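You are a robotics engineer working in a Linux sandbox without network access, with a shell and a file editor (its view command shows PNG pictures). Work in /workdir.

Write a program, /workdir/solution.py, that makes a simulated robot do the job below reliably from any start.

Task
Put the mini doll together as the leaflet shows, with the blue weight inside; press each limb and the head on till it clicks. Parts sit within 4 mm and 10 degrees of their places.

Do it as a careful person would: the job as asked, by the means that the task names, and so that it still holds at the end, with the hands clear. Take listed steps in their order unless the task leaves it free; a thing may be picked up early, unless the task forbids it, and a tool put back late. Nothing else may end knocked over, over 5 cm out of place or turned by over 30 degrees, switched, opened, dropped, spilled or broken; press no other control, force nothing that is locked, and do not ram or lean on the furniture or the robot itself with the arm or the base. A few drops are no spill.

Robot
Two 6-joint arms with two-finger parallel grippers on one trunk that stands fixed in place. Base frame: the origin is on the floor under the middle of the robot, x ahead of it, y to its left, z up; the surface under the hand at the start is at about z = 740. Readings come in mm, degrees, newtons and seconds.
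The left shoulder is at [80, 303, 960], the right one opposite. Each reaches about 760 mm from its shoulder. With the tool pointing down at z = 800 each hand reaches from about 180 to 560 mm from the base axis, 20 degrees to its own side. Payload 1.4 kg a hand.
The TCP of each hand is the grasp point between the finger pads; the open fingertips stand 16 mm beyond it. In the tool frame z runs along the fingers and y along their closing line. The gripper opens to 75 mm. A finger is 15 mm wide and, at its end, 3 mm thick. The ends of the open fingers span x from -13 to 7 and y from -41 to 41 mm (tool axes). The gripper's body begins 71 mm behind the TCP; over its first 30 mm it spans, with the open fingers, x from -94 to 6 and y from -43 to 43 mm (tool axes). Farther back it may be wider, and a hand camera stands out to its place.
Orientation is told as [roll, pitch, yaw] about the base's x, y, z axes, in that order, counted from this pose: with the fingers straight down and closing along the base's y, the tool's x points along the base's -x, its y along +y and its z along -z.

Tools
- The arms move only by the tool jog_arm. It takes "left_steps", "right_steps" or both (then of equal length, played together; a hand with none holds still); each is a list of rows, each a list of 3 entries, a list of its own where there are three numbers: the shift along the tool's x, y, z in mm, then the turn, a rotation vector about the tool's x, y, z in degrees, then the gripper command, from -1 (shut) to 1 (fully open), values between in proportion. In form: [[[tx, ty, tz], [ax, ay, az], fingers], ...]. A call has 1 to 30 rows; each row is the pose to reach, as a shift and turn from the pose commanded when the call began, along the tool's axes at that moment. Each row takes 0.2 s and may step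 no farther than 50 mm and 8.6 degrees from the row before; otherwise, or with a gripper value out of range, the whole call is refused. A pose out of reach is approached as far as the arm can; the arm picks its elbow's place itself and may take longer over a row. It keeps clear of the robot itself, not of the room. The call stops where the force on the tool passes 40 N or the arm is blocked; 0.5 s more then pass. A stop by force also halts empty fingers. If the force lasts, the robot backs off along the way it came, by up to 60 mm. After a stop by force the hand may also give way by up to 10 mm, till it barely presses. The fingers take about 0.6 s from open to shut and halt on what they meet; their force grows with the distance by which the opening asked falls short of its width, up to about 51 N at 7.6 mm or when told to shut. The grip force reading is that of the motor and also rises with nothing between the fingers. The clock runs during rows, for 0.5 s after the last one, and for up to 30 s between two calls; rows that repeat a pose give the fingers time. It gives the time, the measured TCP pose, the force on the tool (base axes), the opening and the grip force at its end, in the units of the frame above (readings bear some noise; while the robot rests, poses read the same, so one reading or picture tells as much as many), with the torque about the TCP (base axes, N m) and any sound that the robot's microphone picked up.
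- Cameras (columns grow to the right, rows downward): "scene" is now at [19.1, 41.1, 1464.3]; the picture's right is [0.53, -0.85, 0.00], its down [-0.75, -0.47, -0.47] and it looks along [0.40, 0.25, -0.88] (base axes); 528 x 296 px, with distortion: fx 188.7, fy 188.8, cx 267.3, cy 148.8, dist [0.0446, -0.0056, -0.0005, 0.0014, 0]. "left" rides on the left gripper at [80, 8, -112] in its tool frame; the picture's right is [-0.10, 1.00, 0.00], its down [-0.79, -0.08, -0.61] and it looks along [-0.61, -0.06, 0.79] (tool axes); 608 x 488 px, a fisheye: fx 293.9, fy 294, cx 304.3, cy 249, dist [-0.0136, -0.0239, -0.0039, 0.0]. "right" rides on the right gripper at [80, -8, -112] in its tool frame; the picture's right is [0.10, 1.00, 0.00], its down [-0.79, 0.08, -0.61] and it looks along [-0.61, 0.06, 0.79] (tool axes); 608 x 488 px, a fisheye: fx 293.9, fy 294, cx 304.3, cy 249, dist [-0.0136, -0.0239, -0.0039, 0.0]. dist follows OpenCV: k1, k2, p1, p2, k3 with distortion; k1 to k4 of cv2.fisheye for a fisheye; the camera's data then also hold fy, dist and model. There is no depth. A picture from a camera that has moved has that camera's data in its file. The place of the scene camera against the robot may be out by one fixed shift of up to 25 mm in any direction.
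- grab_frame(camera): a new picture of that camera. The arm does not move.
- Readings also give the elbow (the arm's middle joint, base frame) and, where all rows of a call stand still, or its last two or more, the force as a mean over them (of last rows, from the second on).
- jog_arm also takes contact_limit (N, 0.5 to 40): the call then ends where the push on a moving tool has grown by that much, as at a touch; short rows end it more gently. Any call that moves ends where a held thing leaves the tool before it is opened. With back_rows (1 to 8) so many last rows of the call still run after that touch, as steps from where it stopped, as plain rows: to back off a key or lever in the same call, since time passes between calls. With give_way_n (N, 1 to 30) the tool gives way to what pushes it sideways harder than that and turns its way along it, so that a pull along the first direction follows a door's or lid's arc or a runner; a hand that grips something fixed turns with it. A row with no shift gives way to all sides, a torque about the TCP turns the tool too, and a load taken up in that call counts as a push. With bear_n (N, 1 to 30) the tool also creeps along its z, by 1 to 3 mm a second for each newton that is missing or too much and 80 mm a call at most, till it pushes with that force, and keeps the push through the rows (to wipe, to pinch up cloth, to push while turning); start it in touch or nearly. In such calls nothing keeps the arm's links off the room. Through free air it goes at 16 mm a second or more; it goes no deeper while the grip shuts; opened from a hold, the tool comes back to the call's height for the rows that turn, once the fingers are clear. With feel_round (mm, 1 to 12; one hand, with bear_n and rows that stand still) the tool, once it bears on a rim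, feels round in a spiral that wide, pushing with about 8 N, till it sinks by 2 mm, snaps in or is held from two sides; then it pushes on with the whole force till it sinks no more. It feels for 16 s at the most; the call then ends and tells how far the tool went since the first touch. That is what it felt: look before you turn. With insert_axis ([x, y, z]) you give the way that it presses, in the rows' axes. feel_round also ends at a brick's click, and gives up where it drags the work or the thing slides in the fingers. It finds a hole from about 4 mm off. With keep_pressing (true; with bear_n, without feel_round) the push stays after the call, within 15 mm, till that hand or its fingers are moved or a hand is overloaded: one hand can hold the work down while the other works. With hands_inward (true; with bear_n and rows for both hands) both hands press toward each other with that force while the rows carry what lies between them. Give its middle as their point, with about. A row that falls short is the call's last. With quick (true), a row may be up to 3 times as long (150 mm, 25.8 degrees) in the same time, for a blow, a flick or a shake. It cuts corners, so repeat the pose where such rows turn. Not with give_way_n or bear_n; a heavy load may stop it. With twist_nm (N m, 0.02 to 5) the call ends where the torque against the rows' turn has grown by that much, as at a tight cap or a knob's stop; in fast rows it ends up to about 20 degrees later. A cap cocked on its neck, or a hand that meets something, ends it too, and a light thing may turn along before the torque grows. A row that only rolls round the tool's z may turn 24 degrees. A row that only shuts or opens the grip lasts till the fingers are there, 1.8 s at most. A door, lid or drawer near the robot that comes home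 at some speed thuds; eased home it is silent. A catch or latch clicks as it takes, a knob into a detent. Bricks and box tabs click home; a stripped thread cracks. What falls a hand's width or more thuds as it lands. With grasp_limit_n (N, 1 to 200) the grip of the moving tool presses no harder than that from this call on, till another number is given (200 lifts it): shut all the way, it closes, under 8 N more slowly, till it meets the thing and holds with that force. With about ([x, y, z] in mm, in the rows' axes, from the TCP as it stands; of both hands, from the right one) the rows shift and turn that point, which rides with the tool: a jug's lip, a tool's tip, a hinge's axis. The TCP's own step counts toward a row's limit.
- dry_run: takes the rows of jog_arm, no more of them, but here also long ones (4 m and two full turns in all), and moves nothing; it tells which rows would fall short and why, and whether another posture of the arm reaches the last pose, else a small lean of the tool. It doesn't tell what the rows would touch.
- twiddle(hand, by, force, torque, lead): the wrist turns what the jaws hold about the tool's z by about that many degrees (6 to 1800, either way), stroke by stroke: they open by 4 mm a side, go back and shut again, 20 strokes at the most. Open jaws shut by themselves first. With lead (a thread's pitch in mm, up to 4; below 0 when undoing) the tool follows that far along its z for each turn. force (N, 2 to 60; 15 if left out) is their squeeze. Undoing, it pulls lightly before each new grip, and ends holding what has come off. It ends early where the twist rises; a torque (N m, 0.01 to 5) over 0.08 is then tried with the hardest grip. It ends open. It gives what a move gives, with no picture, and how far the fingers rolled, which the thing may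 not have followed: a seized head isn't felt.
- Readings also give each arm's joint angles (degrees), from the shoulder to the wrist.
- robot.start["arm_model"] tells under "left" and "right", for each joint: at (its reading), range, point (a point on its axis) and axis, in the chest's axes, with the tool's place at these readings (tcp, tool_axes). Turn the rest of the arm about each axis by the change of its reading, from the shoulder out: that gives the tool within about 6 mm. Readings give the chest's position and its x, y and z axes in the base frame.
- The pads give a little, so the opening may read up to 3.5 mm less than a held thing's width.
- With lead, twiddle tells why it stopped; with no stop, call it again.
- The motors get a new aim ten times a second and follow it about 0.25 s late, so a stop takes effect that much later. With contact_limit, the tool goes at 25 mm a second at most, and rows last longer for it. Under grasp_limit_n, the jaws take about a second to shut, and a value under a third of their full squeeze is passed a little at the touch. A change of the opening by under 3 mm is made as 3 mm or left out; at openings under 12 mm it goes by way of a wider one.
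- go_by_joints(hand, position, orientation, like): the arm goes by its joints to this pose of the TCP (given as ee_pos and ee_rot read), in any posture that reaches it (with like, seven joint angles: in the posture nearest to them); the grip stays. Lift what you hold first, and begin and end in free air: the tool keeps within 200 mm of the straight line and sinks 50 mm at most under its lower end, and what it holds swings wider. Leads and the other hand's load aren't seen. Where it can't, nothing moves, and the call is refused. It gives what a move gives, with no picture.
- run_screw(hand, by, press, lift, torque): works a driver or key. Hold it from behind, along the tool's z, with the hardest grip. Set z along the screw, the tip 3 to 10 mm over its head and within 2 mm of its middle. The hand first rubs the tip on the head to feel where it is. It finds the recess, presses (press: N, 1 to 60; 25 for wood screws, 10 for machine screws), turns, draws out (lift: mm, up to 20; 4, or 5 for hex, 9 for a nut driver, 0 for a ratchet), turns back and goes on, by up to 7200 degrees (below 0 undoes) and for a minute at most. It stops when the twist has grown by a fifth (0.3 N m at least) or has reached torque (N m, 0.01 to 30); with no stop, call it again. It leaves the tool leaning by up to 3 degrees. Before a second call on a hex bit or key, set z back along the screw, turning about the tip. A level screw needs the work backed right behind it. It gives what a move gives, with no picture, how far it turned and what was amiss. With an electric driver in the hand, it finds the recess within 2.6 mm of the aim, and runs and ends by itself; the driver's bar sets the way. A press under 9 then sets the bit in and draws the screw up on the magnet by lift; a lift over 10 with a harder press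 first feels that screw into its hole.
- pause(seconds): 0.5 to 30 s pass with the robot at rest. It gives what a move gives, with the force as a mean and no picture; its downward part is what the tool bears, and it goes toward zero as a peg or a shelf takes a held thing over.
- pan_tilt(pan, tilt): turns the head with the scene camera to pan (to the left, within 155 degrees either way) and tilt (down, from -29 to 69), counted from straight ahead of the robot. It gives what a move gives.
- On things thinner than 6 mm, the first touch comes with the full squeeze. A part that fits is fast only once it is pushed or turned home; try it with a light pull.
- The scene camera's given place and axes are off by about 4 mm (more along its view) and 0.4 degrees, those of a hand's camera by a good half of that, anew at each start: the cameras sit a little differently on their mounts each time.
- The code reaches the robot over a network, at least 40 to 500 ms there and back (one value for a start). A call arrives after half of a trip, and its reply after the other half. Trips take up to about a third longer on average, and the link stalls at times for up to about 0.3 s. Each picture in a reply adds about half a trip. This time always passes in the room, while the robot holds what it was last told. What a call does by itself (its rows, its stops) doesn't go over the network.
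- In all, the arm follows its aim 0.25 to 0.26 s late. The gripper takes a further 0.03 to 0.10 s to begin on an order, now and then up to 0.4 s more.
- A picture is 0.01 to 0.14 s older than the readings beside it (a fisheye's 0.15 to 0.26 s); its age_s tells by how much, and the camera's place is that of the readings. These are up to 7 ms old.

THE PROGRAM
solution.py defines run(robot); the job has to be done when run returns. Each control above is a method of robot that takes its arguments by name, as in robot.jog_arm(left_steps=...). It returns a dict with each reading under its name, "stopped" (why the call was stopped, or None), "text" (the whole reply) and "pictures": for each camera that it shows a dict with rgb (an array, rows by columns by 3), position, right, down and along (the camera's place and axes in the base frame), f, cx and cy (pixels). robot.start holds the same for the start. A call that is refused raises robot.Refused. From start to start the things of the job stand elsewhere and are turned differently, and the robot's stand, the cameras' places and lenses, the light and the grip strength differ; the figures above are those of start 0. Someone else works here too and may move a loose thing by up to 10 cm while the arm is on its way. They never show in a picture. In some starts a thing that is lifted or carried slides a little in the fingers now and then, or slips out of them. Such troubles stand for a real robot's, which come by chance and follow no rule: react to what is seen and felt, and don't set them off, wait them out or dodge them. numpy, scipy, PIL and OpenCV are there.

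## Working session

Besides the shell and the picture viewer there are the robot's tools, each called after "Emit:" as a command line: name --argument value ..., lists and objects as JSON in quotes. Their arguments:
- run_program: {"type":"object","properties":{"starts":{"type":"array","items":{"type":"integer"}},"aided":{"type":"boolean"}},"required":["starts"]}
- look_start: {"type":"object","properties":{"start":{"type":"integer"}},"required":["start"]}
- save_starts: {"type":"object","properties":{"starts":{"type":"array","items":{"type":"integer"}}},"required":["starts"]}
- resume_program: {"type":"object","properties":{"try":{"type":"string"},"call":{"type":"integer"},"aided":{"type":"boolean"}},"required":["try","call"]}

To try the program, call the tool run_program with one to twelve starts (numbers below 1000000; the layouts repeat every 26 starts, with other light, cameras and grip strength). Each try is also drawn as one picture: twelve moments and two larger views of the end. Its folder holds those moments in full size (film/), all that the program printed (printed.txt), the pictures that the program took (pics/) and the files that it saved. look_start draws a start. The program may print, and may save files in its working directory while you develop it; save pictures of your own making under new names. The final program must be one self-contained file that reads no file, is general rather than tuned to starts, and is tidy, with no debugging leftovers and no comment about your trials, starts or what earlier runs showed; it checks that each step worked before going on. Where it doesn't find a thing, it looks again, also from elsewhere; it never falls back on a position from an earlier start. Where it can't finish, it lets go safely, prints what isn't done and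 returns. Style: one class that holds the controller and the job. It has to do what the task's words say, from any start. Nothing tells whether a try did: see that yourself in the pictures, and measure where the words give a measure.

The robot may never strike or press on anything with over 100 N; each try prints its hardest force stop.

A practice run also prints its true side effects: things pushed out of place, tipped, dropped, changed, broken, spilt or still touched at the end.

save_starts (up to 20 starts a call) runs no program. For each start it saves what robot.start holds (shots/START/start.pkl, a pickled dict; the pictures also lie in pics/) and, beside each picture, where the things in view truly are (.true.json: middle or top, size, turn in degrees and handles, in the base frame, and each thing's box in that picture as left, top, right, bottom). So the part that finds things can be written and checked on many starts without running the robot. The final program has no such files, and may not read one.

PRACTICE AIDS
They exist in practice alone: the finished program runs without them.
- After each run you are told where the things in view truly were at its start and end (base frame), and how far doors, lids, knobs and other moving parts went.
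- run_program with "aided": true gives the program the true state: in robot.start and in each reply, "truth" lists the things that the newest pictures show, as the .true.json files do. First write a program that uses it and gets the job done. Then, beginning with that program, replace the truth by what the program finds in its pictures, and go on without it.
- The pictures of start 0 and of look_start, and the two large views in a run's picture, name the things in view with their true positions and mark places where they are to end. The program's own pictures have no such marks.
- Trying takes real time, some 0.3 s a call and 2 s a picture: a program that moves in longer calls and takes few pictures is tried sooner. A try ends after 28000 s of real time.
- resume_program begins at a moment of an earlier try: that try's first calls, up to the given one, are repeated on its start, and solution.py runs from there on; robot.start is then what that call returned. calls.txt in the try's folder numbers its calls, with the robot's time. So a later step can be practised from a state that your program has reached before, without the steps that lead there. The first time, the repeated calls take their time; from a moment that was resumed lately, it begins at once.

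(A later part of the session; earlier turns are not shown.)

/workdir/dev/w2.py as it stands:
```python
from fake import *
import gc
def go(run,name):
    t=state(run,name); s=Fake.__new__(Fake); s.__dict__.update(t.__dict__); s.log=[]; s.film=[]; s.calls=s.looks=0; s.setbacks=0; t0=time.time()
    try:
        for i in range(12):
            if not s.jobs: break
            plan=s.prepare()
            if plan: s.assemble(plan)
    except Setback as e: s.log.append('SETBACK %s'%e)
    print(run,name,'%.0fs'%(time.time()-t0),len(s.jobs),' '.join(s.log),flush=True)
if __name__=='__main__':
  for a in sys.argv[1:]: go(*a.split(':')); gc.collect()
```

```bash
cd /workdir; cat src/l_room.py; cat src/d_plan.py
```

```text
    # ------------------------------------------------------- keeping clear

    def refresh_map(self):
        """Draws the room anew from the survey's pictures, with what is known of the arms by now."""
        shots = [(self.tool_at(hand, q) @ hand.mount, view) for hand, q, view, _ in self.shots]
        balls = [moved_balls(pose, part.model.balls) for part, pose in self.shots[-1][3]]
        self.room = map_room(shots, np.vstack(balls + [np.zeros((0, 4))]))

    def body(self, hand, tools, opening):
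        """Balls of the hand and its arm at these tool poses."""
        return np.concatenate([moved_balls(tools, hand_balls(opening)),
                               arm_balls(hand.name, backward(hand.name, tools))], -2)

    def gaps(self, balls, absent=()):
        """For sets of balls, a hand's first: what is left beyond safe margins to the room, and the gap to each part."""
        centres, radii = balls[..., :3], balls[..., 3]
        index = np.arange(balls.shape[-2])
        table = centres[..., 2] - radii - TABLE - np.select([index < FINGERS, index < HAND], [1, 4], -np.inf)
        tall = np.maximum(on_map(self.room.tall, centres), centres[..., 2] - TALL) - radii - 10
        room = np.minimum(np.minimum(table, tall).min(-1), stand_gap(balls) - 6)
        parts = np.full(room.shape + (len(self.parts),), np.inf)
        for part in self.known():
            if part not in absent:
                parts[..., part.index] = ball_gaps(balls, moved_balls(self.where(part), part.model.balls), True).min(-1)
        return room, parts

    def assess(self, hand, tools, opening, close=(), absent=(), margin=3):
        """Cost of having the hand at these poses, infinite where it can't be there, and which parts are in its way.

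        The hand is meant to come near the close parts; the absent ones will be gone by then. Poses like those
        at which it has had a setback cost more.
        """
        shape, tools = tools.shape[:-2], tools.reshape(-1, 4, 4)
        cost, blocked = np.full(len(tools), np.inf), np.zeros((len(tools), len(self.parts)), bool)
        spare = joint_margin(self.joints_for(hand, tools))
        usable = np.flatnonzero(spare > margin)
        usable = usable[joint_margin(self.joints_for(hand, raised(tools[usable], HOVER))) > 2]
        near = np.isin(np.arange(len(self.parts)), [part.index for part in close])
        for k in np.array_split(usable, len(usable) // 500 + 1):
            balls = self.body(hand, tools[k], opening)
            room, parts = self.gaps(balls, absent)
            blocked[k] = (parts < 7) & ~near
            tight = np.clip(1 - parts / np.where(near, 6, 22), 0, 1) * ~blocked[k]
            cost[k] = 0.5 * np.clip(1 - spare[k] / 22, 0, 1) ** 2 + 0.4 * (tight ** 2).sum(1)
            cost[k] += 5 * np.clip((20 - stand_gap(balls)) / 14, 0, 1)
            cost[k[(room < 0) | (parts[:, near] < 1).any(1)]] = np.inf
        for failure in hand.failures:
            cost += 0.6 * ((norm(tools[:, :2, 3] - failure[:2, 3]) < 45) & (tools[:, :3, 2] @ failure[:3, 2] > 0.9))
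        return cost.reshape(shape), blocked.reshape(shape + (len(self.parts),))

    def spare(self, hand, tools, opening, absent):
        """What the hand has to spare at these poses, in room and in its joints; below 0 it can't go there."""
        room, parts = self.gaps(self.body(hand, tools, opening), absent)
        return min(room.min() + 3, parts.min() + 1, joint_margin(self.joints_for(hand, tools)).min())

    def clearance(self, hand, path):
        """Least gap at each step of a path of readings, for the arm and what it holds."""
        tools, load, other = self.tool_at(hand, path), self.held(hand), self.other(hand)
        balls, floor = self.body(hand, tools, hand.opening if load else hand.asked), np.full(len(path), np.inf)
        if load:
            model = self.whole_model(load)
            balls = np.concatenate([balls, moved_balls(tools @ load.pose, model.balls)], 1)
            floor = apply(tools @ load.pose, model.hull)[..., 2].min(1) - TABLE
        room, parts = self.gaps(balls, self.family(load) if load else ())
        arms = arm_gaps(balls, self.body(other, self.where(other), other.opening)) - 10
        return np.min([room, floor, arms, parts.min(1)], 0)

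    def route(self, hand, goal):
        """A path of readings to the goal: up, across by joints, perhaps with the arm drawn in, and down."""
        start, best = self.where(hand), (-np.inf, None)
        ends = self.clearance(hand, self.joints_for(hand, np.array([start, goal])))
        shoulder = np.array([60, 300 * SIDE[hand.name], 1030])
        swings = azimuth(apply(np.array([start, goal]), -WRIST_TO_TCP) - shoulder)
        drawn_in = tool_pose(shoulder + apply(turn(2, swings), (250, 0, 0)), 8, swings)
        for via in ([], self.joints_for(hand, drawn_in), self.joints_for(hand, self.home(hand)[None])):
            for level in max(start[2, 3], goal[2, 3]) + np.array([-300, -60, 0, 30, 60, 100, 150, 210]):
                rises = []
                for pose in (start, goal):
                    rise = self.joints_for(hand, raised(pose, np.arange(0, max(level - pose[2, 3], 0) + 15, 15)))
                    rises.append(rise[:max(1, np.cumprod(joint_margin(rise) > 1).sum())])
                corners = [rises[0][-1], *via, rises[1][-1]]
                across = np.vstack([np.linspace(a, b, int(np.abs(b - a).max() / 2) + 2)
                                    for a, b in zip(corners, corners[1:])])
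                path = np.vstack([rises[0], across, rises[1][::-1]])
                gone, left = (norm(self.tool_at(hand, path)[:, :3, 3] - pose[:3, 3]) for pose in (start, goal))
                needed = np.minimum(22, np.minimum(ends[0] - 4 + 0.2 * gone, ends[1] - 4 + 0.2 * left))
                gaps = self.clearance(hand, path)
                spare = (gaps - needed).min() - 100 * (gaps.min() < min(ends.min(), 4) - 4)
                path = np.vstack([rises[0][2::2], across[::3], across[-1:], rises[1][::2][::-1]])
                if spare > 0:
                    return path
                best = max(best, (spare, path), key=lambda choice: choice[0])
        if best[0] < -100:
            raise Setback("no free way for the %s hand" % hand.name)
        return best[1]

    def travel(self, hand, goal):
        hand.parked = False
        self.check(hand, self.follow(hand, self.route(hand, goal)))
        if hand.adrift:
            self.anchor(hand, self.joints_for(hand, goal))

    def check(self, hand, done):
        """After a move: has the hand kept what it held, and did it get there?"""
        load = self.held(hand)
        if load and hand.opening < 3:
            self.forget(load)
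            raise Setback("the %s slipped out" % load.kind)
        if not done:
            raise Setback("the %s hand was stopped" % hand.name)

    def home(self, hand):
        side = SIDE[hand.name]
        return tool_pose((300, 390 * side, 1030), 8, 20 * side)

    def park(self, hand):
        if not hand.parked:
            self.travel(hand, self.home(hand))
            hand.parked = True

    def viewpoint(self, hand, points, distance, slope, avoid=None, opposite=None):
        """Cost and pose of the best free view of some points, from so far off and so many degrees from above.

        It keeps away from the balls to avoid, and looks across the line of sight that is given as opposite.
        """
        leans, headings, point = np.arange(-24, 65, 8), np.arange(0, 360, 10), points[0]
        offs = np.array([(80 - d * np.sin(a * RAD), y * d, d * np.cos(a * RAD) - 112)
                         for d in distance * np.array([1, 1.3, 1.8]) for a in (2, 16) for y in (-0.4, 0, 0.4)])
        tools = (tool_pose(point, leans[:, None], headings).reshape(-1, 1, 4, 4) @ shift(-offs)).reshape(-1, 4, 4)
        uv = project(hand.view, apply(inverse(tools @ hand.mount), points))
        tools = tools[(in_picture(hand.view, uv, 35) & (uv[..., 1] < 225)).all(1)]
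        spare = joint_margin(self.joints_for(hand, tools))
        tools = tools[spare > 5]
        sight = point - (tools @ hand.mount)[:, :3, 3]
        cost = ((np.arccos(-unit(sight)[:, 2]) / RAD - slope) / 30) ** 2 + 1.5 * (norm(sight) / distance - 1)
        cost += 0.3 * np.abs(apply(inverse(tools), point)[:, 1]) / distance + np.clip(1 - spare[spare > 5] / 20, 0, 1)
        if opposite is not None:
            cost += 2 * (unit(sight[:, :2]) @ unit(opposite[:2])) ** 2
        for k in np.array_split(np.argsort(cost), len(cost) // 200 + 1):
            balls = self.body(hand, tools[k], OPEN)
            room, parts = self.gaps(balls)
            free = (room > 8) & (parts.min(1) > 22) & (stand_gap(balls) > 22)
            if avoid is not None:
                rays = point - sight[k, None] * np.linspace(0.15, 0.9, 14)[:, None]
                free &= arm_gaps(balls, avoid, True) > 40 + 8 * min(self.setbacks, 5)
                rays = np.dstack([rays, np.zeros(rays.shape[:2])])
                free &= ball_gaps(rays, avoid).min(1) > 12
                free &= ball_gaps(rays, moved_balls(self.where(self.torso), self.whole_model(self.torso).balls)).min(1) > 4
            if free.any():
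                return cost[k][free][0], tools[k][free][0]
        return np.inf, None

    # ---------------------------------------------------------------- finding

    def missing(self):
        return [part for part in self.parts if part.parent is None and part.pose is None]

    def unsure(self):
        return [part for part in self.parts if part.parent is None and part.last_seen is not None]

    def survey(self):
        """Looks over the table from high up with both hands, and maps it."""
        for hand in self.hands:
            self.anchor(hand, hand.q)
            self.check(hand, self.slide(hand, raised(self.where(hand), max(1000 - self.where(hand)[2, 3], 1)), step=30))
        for hand in sorted(self.hands, key=lambda h: SIDE[h.name] * self.where(h)[1, 3]):
            self.park(hand)
        for hand in self.hands:
            side = SIDE[hand.name]
            for x, y, tilt, heading in SURVEY:
                self.travel(hand, tool_pose((x, y * side, 1030), tilt, heading * side))
                self.look(hand)
                self.shots.append((hand, hand.q, hand.view, []))
            self.park(hand)
        self.shots[-1][3].extend((part, self.where(part)) for part in self.known())
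        self.refresh_map()

    def visit(self, points, distance, slope, *wanted, any_way=False, opposite=None):
        """Looks at some points with the free hand that has the better view; gives the picture, if there is one."""
        views = [self.viewpoint(hand, points, distance, slope, opposite=opposite) + (hand,)
                 for hand in self.hands if not self.held(hand)]
        _, tool, hand = min(views, key=lambda view: view[0] + 0.3 * view[2].parked)
        if tool is None:
            return None
        self.park(self.other(hand))
        self.travel(hand, tool)
        self.look(hand, *wanted, any_way=any_way)
        return hand.view

    def overlook(self, spot, distance, slope, any_way, opposite=None):
        """Takes in a spot of the table with its surroundings; gives the places of things that were not recognised."""
        around = spot + distance * 0.22 * np.array([(0, 0, 0), (1, 0, 0), (0, 1, 0), (-1, 0, 0), (0, -1, 0)])
        view = self.visit(around, distance, slope, any_way=any_way, opposite=opposite)
        return [stray for stray in (view.strays if view else []) if on_map(self.room.flat * 1.0, stray[None]) > 0.5]

    def confirm(self, part):
        """Looks closely, from two sides, at how a part lies that had been lost."""
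        sight = self.random.normal(size=3)
        for slope in (20, 40):
            if part.pose is not None:
                middle = apply(self.where(part), self.whole_model(part).hull.mean(0))
                self.overlook(middle, 130 + 1.5 * part.model.radius, slope, True, sight)
                sight = np.cross(sight, UP)
        if part.pose is not None:
            part.last_seen = None

    def search(self, *wanted):
        """Looks down on one spot of the table after another, and closely at what it can't tell, till these parts are found."""
        spots = MAP[4::16, 4::16][self.room.flat[4::16, 4::16]]
        spots = spots[np.minimum(*(norm(spots[:, :2] - (60, y)) for y in (300, -300))) < 760]
        hints = [np.r_[apply(part.last_seen, part.model.middle)[:2], TABLE] for part in wanted
                 if part.last_seen is not None]
        centre = np.mean(hints or [self.where(p)[:3, 3] for p in self.known()] or [(450, 0, TABLE)], 0)
        views = [(spot, 290, 15, False) for spot in hints + sorted(spots, key=lambda s: norm(s - centre))[:18]]
        examined = []
        while views and any(part.pose is None for part in wanted):
            for stray in self.overlook(*views.pop(0), self.random.normal(size=3)):
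                if len(examined) < 6 and all(norm(stray - spot) > 50 for spot in examined):
                    examined.append(stray)
                    views[:0] = [(stray, 200, slope, True) for slope in (10, 30, 20)]
        return all(part.pose is not None for part in wanted)


# ------------------------------------------------------ room, grasps and jobs

MAP_CORNER, MAP_CELL = np.array([-100.0, -900.0]), 10.0
MAP = np.dstack([np.moveaxis(np.indices((120, 180)), 0, 2) * MAP_CELL + MAP_CORNER, np.full((120, 180), TABLE)])
TALL = TABLE + 275      # whatever stands on the table and is no part is taken to reach so high


def map_room(shots, balls):
    """From pictures with their cameras' poses: distances to the edge of the bare table and to tall things."""
    votes = np.zeros((2,) + MAP.shape[:2])
    for camera, view in shots:
        points, things = apply(inverse(camera), MAP), moved_balls(inverse(camera), balls)
        uv = project(view, points)
        hidden = (norm(things[:, :3]) ** 2 - (unit(points) @ things[:, :3].T) ** 2 < (things[:, 3] + 10) ** 2).any(-1)
        hidden |= (box_gap(camera[:3, 3] + (MAP - camera[:3, 3]) * (1 - 110 / (camera[2, 3] - TABLE)), STAND) < 20)
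        weight = in_picture(view, uv, 4) * ~hidden * (1 - sample(view.dark, uv)) * (400 / norm(points)) ** 3
        votes += weight * (np.array([sample(view.ground, uv), sample(view.green, uv)]) - 0.5)
    under = (norm(MAP[..., None, :2] - balls[:, :2]) < balls[:, 3] + 25).any(-1)
    flat, bare = (ndimage.binary_closing((v > 0.02) | under, iterations=2) for v in votes)
    flat = ndimage.binary_opening(flat, iterations=2)
    top = np.zeros(flat.shape, np.uint8)
    if flat.any():
        cv2.fillConvexPoly(top, cv2.convexHull(np.argwhere(flat)[:, ::-1].astype(np.int32)), 1)
    tall = ndimage.binary_opening((top > 0) & ~flat & (votes[0] < 0), iterations=4)
    tall = ndimage.binary_dilation(tall, iterations=8, mask=~flat)
    tall[-1, -1] = True
    return Record(edge=ndimage.distance_transform_edt(bare) * MAP_CELL - 5, flat=flat,
                  tall=ndimage.distance_transform_edt(~tall) * MAP_CELL - 5)


def on_map(field, points):
    index = np.moveaxis((points[..., :2] - MAP_CORNER) / MAP_CELL, -1, 0)
    return ndimage.map_coordinates(field, index.reshape(2, -1), order=1, mode="nearest").reshape(index.shape[1:])


def box_gap(points, box):
    return norm(np.maximum(np.maximum(box[0] - points, points - box[1]), 0))


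def stand_gap(balls):
    """Least gap of each set of balls, those of the arm apart, to the plate and the mounts that carry the arms."""
    centres, radii = balls[..., :3], balls[..., 3]
    plate = box_gap(np.maximum(centres, STAND[0] * UP - 1000 * (1 - UP)), STAND)
    mounts = np.hypot(centres[..., 0] - 60, np.abs(centres[..., 1]) - 300) - 64
    gaps = np.minimum(plate, np.where(centres[..., 2] < 1000, mounts, np.inf)) - radii
    return np.where(radii < 40, gaps, np.inf).min(-1)


def ball_gaps(balls, others, from_above=False):
    """Least gap between each set of balls and each of the others; from above, also on the way down."""
    balls, others = balls.astype(np.float32), others.astype(np.float32)
    x, y, z = (balls[..., k, None] - others[:, k] for k in range(3))
    z = np.maximum(z, 0) if from_above else z
    return (np.sqrt(x * x + y * y + z * z) - balls[..., 3:]).min(-2) - others[:, 3]


def arm_gaps(balls, others, from_above=False):
    """Least gap between the balls of two hands with their arms, which the robot keeps farther apart."""
    balls, others = (b + (0, 0, 0, 20) * (b[..., 3:] > 40) for b in (balls, others))
    return ball_gaps(balls, others, from_above).min(-1)


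TILTS = np.r_[-32:41:8, 44:65:4, 72]
# For each kind: the opening, the point of the tool that takes it, how near the fingertips may come to
# the table, and lines through it that can be pinched (point, direction, whether it can be pressed on so).
HOLDS = {
    "torso": (OPEN, (-2, 0, 0), 3, [((0, 0, z), (0, 0, 1), True) for z in (44, 52, 60)]),
    "head": (OPEN, (0, 0, 6), 3, [((1, 0, 38), (0, 0, 1), True)]),
    "weight": (48, (1, 0, 9), 3, [((0, 0, 73), (0, 0, 1), True), ((0, 0, 42), (0, 0, 1), False)]),
    "soother": (32, (2, 0, 10), 6, [((0, 0, 11), (0, 0, 1), True)]),
    "leg": (50, (1, 0, 9), 3, [((44, 0, -2.4), (1, 0, 0), True), ((51, 0, -3.2), (1, 0, 0), True),
                               ((18, 0, 0), (1, 0, 0), False), ((63, 0, -4.5), (1, 0, 0), False)]),
    **{name + " arm": (42, (1, 0, 9), 3, [((x, 0, 0), (1, 0, 0), True) for x in (12, 15)] + [
        ((x, -y * s, 0.8), (0.2, -0.98 * s, 0), False) for x, y in ((33, 20), (36, 36))]) for name, s in SIDE.items()}}
SETTLES = {"torso": 15, "head": 15, "weight": 6, "soother": 45, "leg": 18, "left arm": 84, "right arm": 84}
HAPHAZARD = 7


def grasps_of(kind, model, lying):
    """Tool poses, in its own frame, that take a part which lies so on the table; their costs; which are firm.

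    For the sake of reach there are also makeshift grasps, askew or with the very tips.
    """
    opening, pinch, floor, lines = HOLDS[kind]
    if kind in ROUND and not lies_as_usual(kind, lying):
        floor, lines = 2, [((0, 0, 41 if kind == "weight" else 13.5), (0, 0, 1), kind == "soother")]
    tools, cost, firm = [], [], []
    for point, direction, is_firm in lines:
        direction = lying[:3, :3] @ direction
        if abs(direction[2]) < 0.7 and kind != "head":
            headings, skews = azimuth(direction) + np.array([0, 180]), (0, -15, 15)
        elif kind in ROUND + ("head",):
            headings, skews = azimuth(lying[:3, 0]) + np.arange(0, 360, 15), (0,)
        else:
            headings, skews = azimuth(lying[:3, 1 if kind == "torso" else 2]) + np.array([0, 180]), (0, -12, 12, 90)
        for skew in skews:
            for tips in (0, 3.5):
                makeshift = (abs(skew) > 12) + (tips > 0)
                tilts = np.repeat(TILTS[TILTS > (30 if tips else -90)], len(headings))
                tools.append(tool_pose(apply(lying, point) + 0.5 * tips * UP, tilts, np.resize(headings + skew, len(tilts)))
                             @ shift(-np.array(pinch) - tips * UP))
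                cost.append(0.3 * ((tilts - 24) / 40) ** 2 + 0.4 * makeshift + 0.15 * (not is_firm))
                firm.append(np.full(len(tilts), is_firm and not makeshift))
    tools, balls = np.concatenate(tools), hand_balls(opening)
    heights = apply(tools, balls[:, :3])[..., 2] - balls[:, 3] - TABLE
    lift = np.maximum(floor - heights[:, :FINGERS].min(1), 0)
    tools = inverse(lying) @ raised(tools, lift)
    free = (heights[:, FINGERS:].min(1) + lift > 4.5) & (ball_gaps(moved_balls(tools, balls), model.balls).min(1) > 1.5)
    if kind == "torso":
        free &= ball_gaps(moved_balls(tools, hand_balls(52)), model.balls[-4:]).min(1) > 0
    return Record(tools=tools[free], cost=np.concatenate(cost)[free], firm=np.concatenate(firm)[free])


def landings_of(kind, hull, grasps, rest):
    """For each grasp: the best tool pose for laying the part in this way, in the part's frame, and its cost.

    Where the hand can't hold it so, the part is tipped and settles by itself; from a cost of HAPHAZARD on it may not.
    """
    balls = hand_balls(HOLDS[kind][0])
    ways = np.concatenate([np.broadcast_to(rest, (1,) + grasps.shape),
                           tool_pose((0, 0, 0), np.arange(-56, 73, 4), 0)[:, None] @ inverse(grasps)])
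    turned = ways @ inverse(rest)
    yaw = np.arctan2(turned[..., 1, 0] - turned[..., 0, 1], turned[..., 0, 0] + turned[..., 1, 1]) / RAD
    ways = turn(2, -yaw) @ ways
    ways[..., :2, 3] = (apply(rest, hull.mean(0)) - ways[..., :3, :3] @ hull.mean(0))[..., :2]
    ways[..., 2, 3] = -(ways[..., 2, :3] @ hull[::3].T).min(-1)
    ways[0] = rest
    tipped = np.arccos(np.clip(turned[..., 2, 2], -1, 1)) / RAD
    settles = SETTLES[kind] if lies_as_usual(kind, rest) else 5
    cost = np.where(tipped < settles, 0.3 * (tipped > 0.1) + tipped / 25, HAPHAZARD + tipped / 90)
    tools = ways @ grasps
    heights = tools[..., 2, :3] @ balls[:, :3].T + tools[..., 2, 3:] - balls[:, 3]
    cost[(heights[..., :FINGERS].min(-1) < 1) | (heights[..., FINGERS:].min(-1) < 4)] = np.inf
    cost[(tools[..., 2, 2] > -0.25) | (tilt_of(tools) < -57)] = np.inf
    cost += 2 * np.clip(np.abs(tools[..., 2, 1]) - 0.2, 0, 1) + np.clip(-36 - tilt_of(tools), 0, 20) / 20
    return inverse(rest) @ tools[cost.argmin(0), np.arange(len(grasps))], cost.min(0)


def tilt_of(tools):
    """How far the fingers lean from straight down; above 0 where the camera is underneath."""
    return np.arctan2(-tools[..., 2, 0], -tools[..., 2, 2]) / RAD


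NECK = 95.3
RUN_UP = 24
MOUTH = shift(35.6, 0, 17.6) @ turn(1, 90)
ON_NECK = shift(0, 0, 87.4)


def lane_of(job, tools):
    """Tool poses at the seat and at the start of the way in, as far as that isn't just above."""
    return shift(np.outer(np.unique([0, max(job.entry + RUN_UP - 70 * job.out[2], 0)]), job.out))[:, None] @ tools


def list_jobs(models):
    """The leaflet's steps. Seats are in the torso's frame, and out is the way by which a part leaves its seat.

    A part enters so far before its seat, with so much play; sweep covers it on its way in. Samples are typical poses
    of the hand that brings it, and tilts the least and the best for that hand. Holds are the poses of the hand that
    steadies the doll meanwhile.
    """
    def fan(points, tilts, headings):
        return tool_pose(np.array(points)[:, None, None], np.array(tilts)[:, None], headings).reshape(-1, 4, 4)

    def from_above(kind, rank, seats, entry, z):
        return Record(kind=kind, rank=rank, seats=seats, out=UP, entry=entry, play=0.8, tilts=(-20, 16),
                      samples=fan([(0, 0, z)], (8, 32), np.arange(0, 360, 60)), holds=None)

    def limb(kind, rank, seat, side, point, tilts):
        holds = fan([(0, 0, z) for z in (44, 52, 60)], (56, 62), side * np.array([79, 85, 90, 96])) @ shift(2, 0, -5)
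        return Record(kind=kind, rank=rank, seats=seat[None], out=seat[:3, 0], entry=7.1, play=0.8, tilts=tilts,
                      samples=seat @ fan([point], (44, 48), 180), holds=holds, sample_holds=holds[[17, 18, 22]])

    behind_head = np.vstack([fan([(-38, 0, 120), (-35, 0, 137)], (32, 44, 56), s * np.array([90, 105, 120, 135]))
                             @ shift(-2, 39.5 * s, -7) for s in (1, -1)])
    jobs = [from_above("weight", 0, raised(SPINS, 24), NECK - 24, 125),
            *[limb("leg", 1, HIP[s], s, (53, 0, 5.5), (42, 56)) for s in (1, -1)],
            *[limb(name + " arm", 2, SHOULDER[s], s, (20, 0, 7), (42, 50)) for name, s in SIDE.items()],
            from_above("head", 3, ON_NECK[None], 7.9, 135),
            Record(kind="soother", rank=4, seats=ON_NECK @ MOUTH @ SPINS, out=np.array([1.0, 0, 0]), entry=4, play=1.6,
                   tilts=(-90, 60), samples=fan([(52, 0, 114)], [66], np.array([160, 180, 200])),
                   holds=behind_head, sample_holds=behind_head[[9, 10, 33, 34]])]
    for job in jobs:
        way_in = shift(np.outer([0, job.entry + RUN_UP], job.out)) @ job.seats[0]
        job.sweep = moved_balls(way_in, models[job.kind].balls).reshape(-1, 4)
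    return jobs
```

```bash
cd /workdir/dev; export OMP_NUM_THREADS=1 OPENBLAS_NUM_THREADS=1; ls ../runs/057_start142/dbg | grep P; cat fake.py; /usr/bin/time -v python w2.py 057_start150:P0069 2>&1 | egrep "057|Maximum|Elapsed|Error|line"; ls -la --time-style=full-iso ../runs/057_start150/dbg/log.txt ../runs/057_start142/dbg/log.txt ../runs/057_start1*/film.png; free -m; dmesg 2>/dev/null | tail
```

```text
P0038.pkl
P0064.pkl
P0114.pkl
P0189.pkl
P0259.pkl
P0292.pkl
P0363.pkl
P0399.pkl
P0426.pkl
P0503.pkl
from off import *
import time,traceback
class Fake(DollMaker):
    def setup(s,n,seed=0):
        s.room,poses=pickle.load(open('/workdir/tmp/room%d.pkl'%n,'rb')); s.log=[]; s.n=n; s.film=[]; s.random=np.random.default_rng(seed); s.calls=0; s.looks=0
        T=truth(n); d=np.median([min((p[:3,3]-P[:3,3] for k,P in T),key=norm) for p in poses if p is not None],0)*(1,1,0)
        for p,P in zip(s.parts,poses):
            if P is None: P=shift(d)@max((Q for k,Q in T if k==p.kind),key=lambda Q:min(norm(Q[:3,3]+d-x[:3,3]) for x in poses if x is not None))
            P=shift(P[0,3],P[1,3],TABLE)@turn(2,azimuth(P[:3,0]))@REST[p.kind]; s.assume(p,None,P,1,1)
        for h in s.hands: h.q=s.joints_for(h,s.home(h)); h.command=forward(h.name,h.q); h.parked=True; h.adrift=False; h.band*=0; h.view=Record(focal=np.array([294., 294]), centre=np.array([304., 246]), lens=[0, -.0039, -.0239, -.0136, 1], green=np.zeros((488, 608)))
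    def survey(s): pass
    def refresh_map(s): pass
    def put_on_table(s,part):
        P=s.where(part)
        if (P@inverse(REST[part.kind]))[2,2]>.9: part.pose=shift(P[0,3],P[1,3],TABLE)@turn(2,azimuth(P[:3,0]))@REST[part.kind]
    def look(s,hand,*w,**k):
        s.looks+=1
        for p in s.parts: p.fit=Record(good=True)
        return True
    def follow(s,hand,path,learn=True,extra=0):
        s.calls+=1; m=joint_margin(path).min()
        if m<0: s.log.append('LIMIT%.0f'%m)
        hand.q=path[-1].copy(); hand.command=forward(hand.name,hand.q); hand.opening=hand.asked or hand.opening; return True
    def play(s,plans,**o): s.clicked=True; return True
    def watch(s,plan,t=0):
        s.looks+=2
        pass
    def strain(s,*a): return np.zeros(6)
    def set_grip(s,hand,o,*a,**k): hand.opening=o or max(hand.asked-26,8); hand.asked=o; return True
    def shot(s): s.film.append(([(p.kind,moved_balls(s.where(p),p.model.balls)) for p in s.known()],[s.body(h,s.where(h),h.opening) for h in s.hands],s.log[-1]))
    def pick(s,hand,part,grasp):
        s.log.append('%s:%s(%d)'%(hand.name[0].upper(),part.kind.replace('left ','l').replace('right ','r'),round(float(tilt_of(s.where(part)@grasp))))); super().pick(hand,part,grasp); s.shot()
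    def put_down(s,hand,part,st):
        s.log[-1]+='>%d,%d,%d'%(st[0,3],st[1,3],azimuth(st[:3,0])); super().put_down(hand,part,st); s.shot()
    def engage(s,plan):
        super().engage(plan); s.log[-1]+='*%d%s'%(tilt_of(s.where(plan.hand)),'' if len(plan.watchers)>1 else ' NOOBS'); s.shot()
        g=ball_gaps(*[s.body(h,s.where(h),h.opening) for h in s.hands]).min()
        if g<10: s.log.append('ARMS%.0f'%g)
    def hold(s,plan):
        super().hold(plan)
        if plan.part is s.soother:
            t=inverse(s.where(s.torso))@s.where(plan.holder)
            s.log.append('HOLD(tilt%d head%d apart%.0f)'%(tilt_of(t),azimuth(t[:3,1])-90,ball_gaps(s.body(plan.holder,s.where(plan.holder),56),s.body(plan.hand,s.aimed(plan,0),10)).min()))
    def route(s,hand,goal):
        path=super().route(hand,goal); c=s.clearance(hand,path).min()
        if c<3:
            cs=s.clearance(hand,path); k=cs.argmin(); b=s.body(hand,forward(hand.name,path[k]),hand.opening if s.held(hand) else hand.asked); room,parts=s.gaps(b,s.family(s.held(hand)) if s.held(hand) else ()); o=s.other(hand)
            s.log.append('CLOSE%.0f[%s %d/%d room%.0f %s%.0f arms%.0f]'%(c,hand.name[0],k,len(path),room,s.parts[parts.argmin()].kind,parts.min(),ball_gaps(b,s.body(o,s.where(o),o.opening)).min()))
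        return path
def draw(s):
    ims=[]
    for parts,hands,name in s.film:
        r=s.room; im=cv2.resize(np.dstack([(r.tall<0)*155,(r.edge>0)*60+r.flat*30,r.flat*(r.edge<=0)*100]).astype(np.uint8)[10:95,45:145],None,fx=4,fy=4,interpolation=0)
        def circ(b,c,t): 
            for x,y,z,q in b: cv2.circle(im,(int((y+455)*.4),int((x+5)*.4)),int(q*.4),c,t)
        for k,b in parts: circ(b,{'weight':(255,100,0),'soother':(255,255,0),'torso':(255,255,255),'head':(50,80,160)}.get(k,(120,160,255)),-1)
        for b in hands: circ(b[::2],(160,160,160),1)
        ims.append(im[::-1,::-1].copy())
    sheet(ims,[f[2] for f in s.film],n=5)
def job(n,seed=0,show=False):
    s=maker(survey_replies(0)[0],Fake); s.setup(n,seed); t=time.time()
    try:
        for i in range(24):
            if not s.jobs: break
            plan=s.prepare()
            if plan:
                s.assemble(plan)
                for p in s.parts: p.moves=0
    except Setback as e:
        s.log.append('SETBACK %s'%e)
        if show: traceback.print_exc()
    print('%2d %3.0fs moves %d left %d |'%(n,time.time()-t,sum('>' in l for l in s.log),len(s.jobs)),' '.join(s.log),flush=True)
    if show: draw(s); print(s.calls,s.looks)
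    return s
def j2(n): job(n%26,n//26)
if __name__=='__main__':
    if len(sys.argv)==2: job(int(sys.argv[1])%26,int(sys.argv[1])//26,True)
    else:
        from multiprocessing import Pool
        Pool(2).map(j2,[int(a) for a in sys.argv[1:]] or range(26),1)
bash: line 405: /usr/bin/time: No such file or directory
-rw-r--r-- 1 agent agent 1149647 1970-01-01 00:00:00.000000000 +0000 ../runs/057_start127/film.png
-rw-r--r-- 1 agent agent 1275698 1970-01-01 00:00:00.000000000 +0000 ../runs/057_start133/film.png
-rw-r--r-- 1 agent agent 1340560 1970-01-01 00:00:00.000000000 +0000 ../runs/057_start141/film.png
-rw-r--r-- 1 agent agent   25601 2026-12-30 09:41:11.355656305 +0000 ../runs/057_start142/dbg/log.txt
-rw-r--r-- 1 agent agent 1247293 1970-01-01 00:00:00.000000000 +0000 ../runs/057_start142/film.png
-rw-r--r-- 1 agent agent 1198332 1970-01-01 00:00:00.000000000 +0000 ../runs/057_start143/film.png
-rw-r--r-- 1 agent agent 1283026 1970-01-01 00:00:00.000000000 +0000 ../runs/057_start145/film.png
-rw-r--r-- 1 agent agent 1250181 1970-01-01 00:00:00.000000000 +0000 ../runs/057_start147/film.png
-rw-r--r-- 1 agent agent 1288567 1970-01-01 00:00:00.000000000 +0000 ../runs/057_start148/film.png
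-rw-r--r-- 1 agent agent    2577 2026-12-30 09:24:06.823607326 +0000 ../runs/057_start150/dbg/log.txt
-rw-r--r-- 1 agent agent 1291303 1970-01-01 00:00:00.000000000 +0000 ../runs/057_start150/film.png
-rw-r--r-- 1 agent agent 1208205 1970-01-01 00:00:00.000000000 +0000 ../runs/057_start151/film.png
-rw-r--r-- 1 agent agent 1266687 1970-01-01 00:00:00.000000000 +0000 ../runs/057_start152/film.png
-rw-r--r-- 1 agent agent 1321281 1970-01-01 00:00:00.000000000 +0000 ../runs/057_start155/film.png
               total        used        free      shared  buff/cache   available
Mem:            3984         396        2974          13         879        3587
Swap:              0           0           0
```

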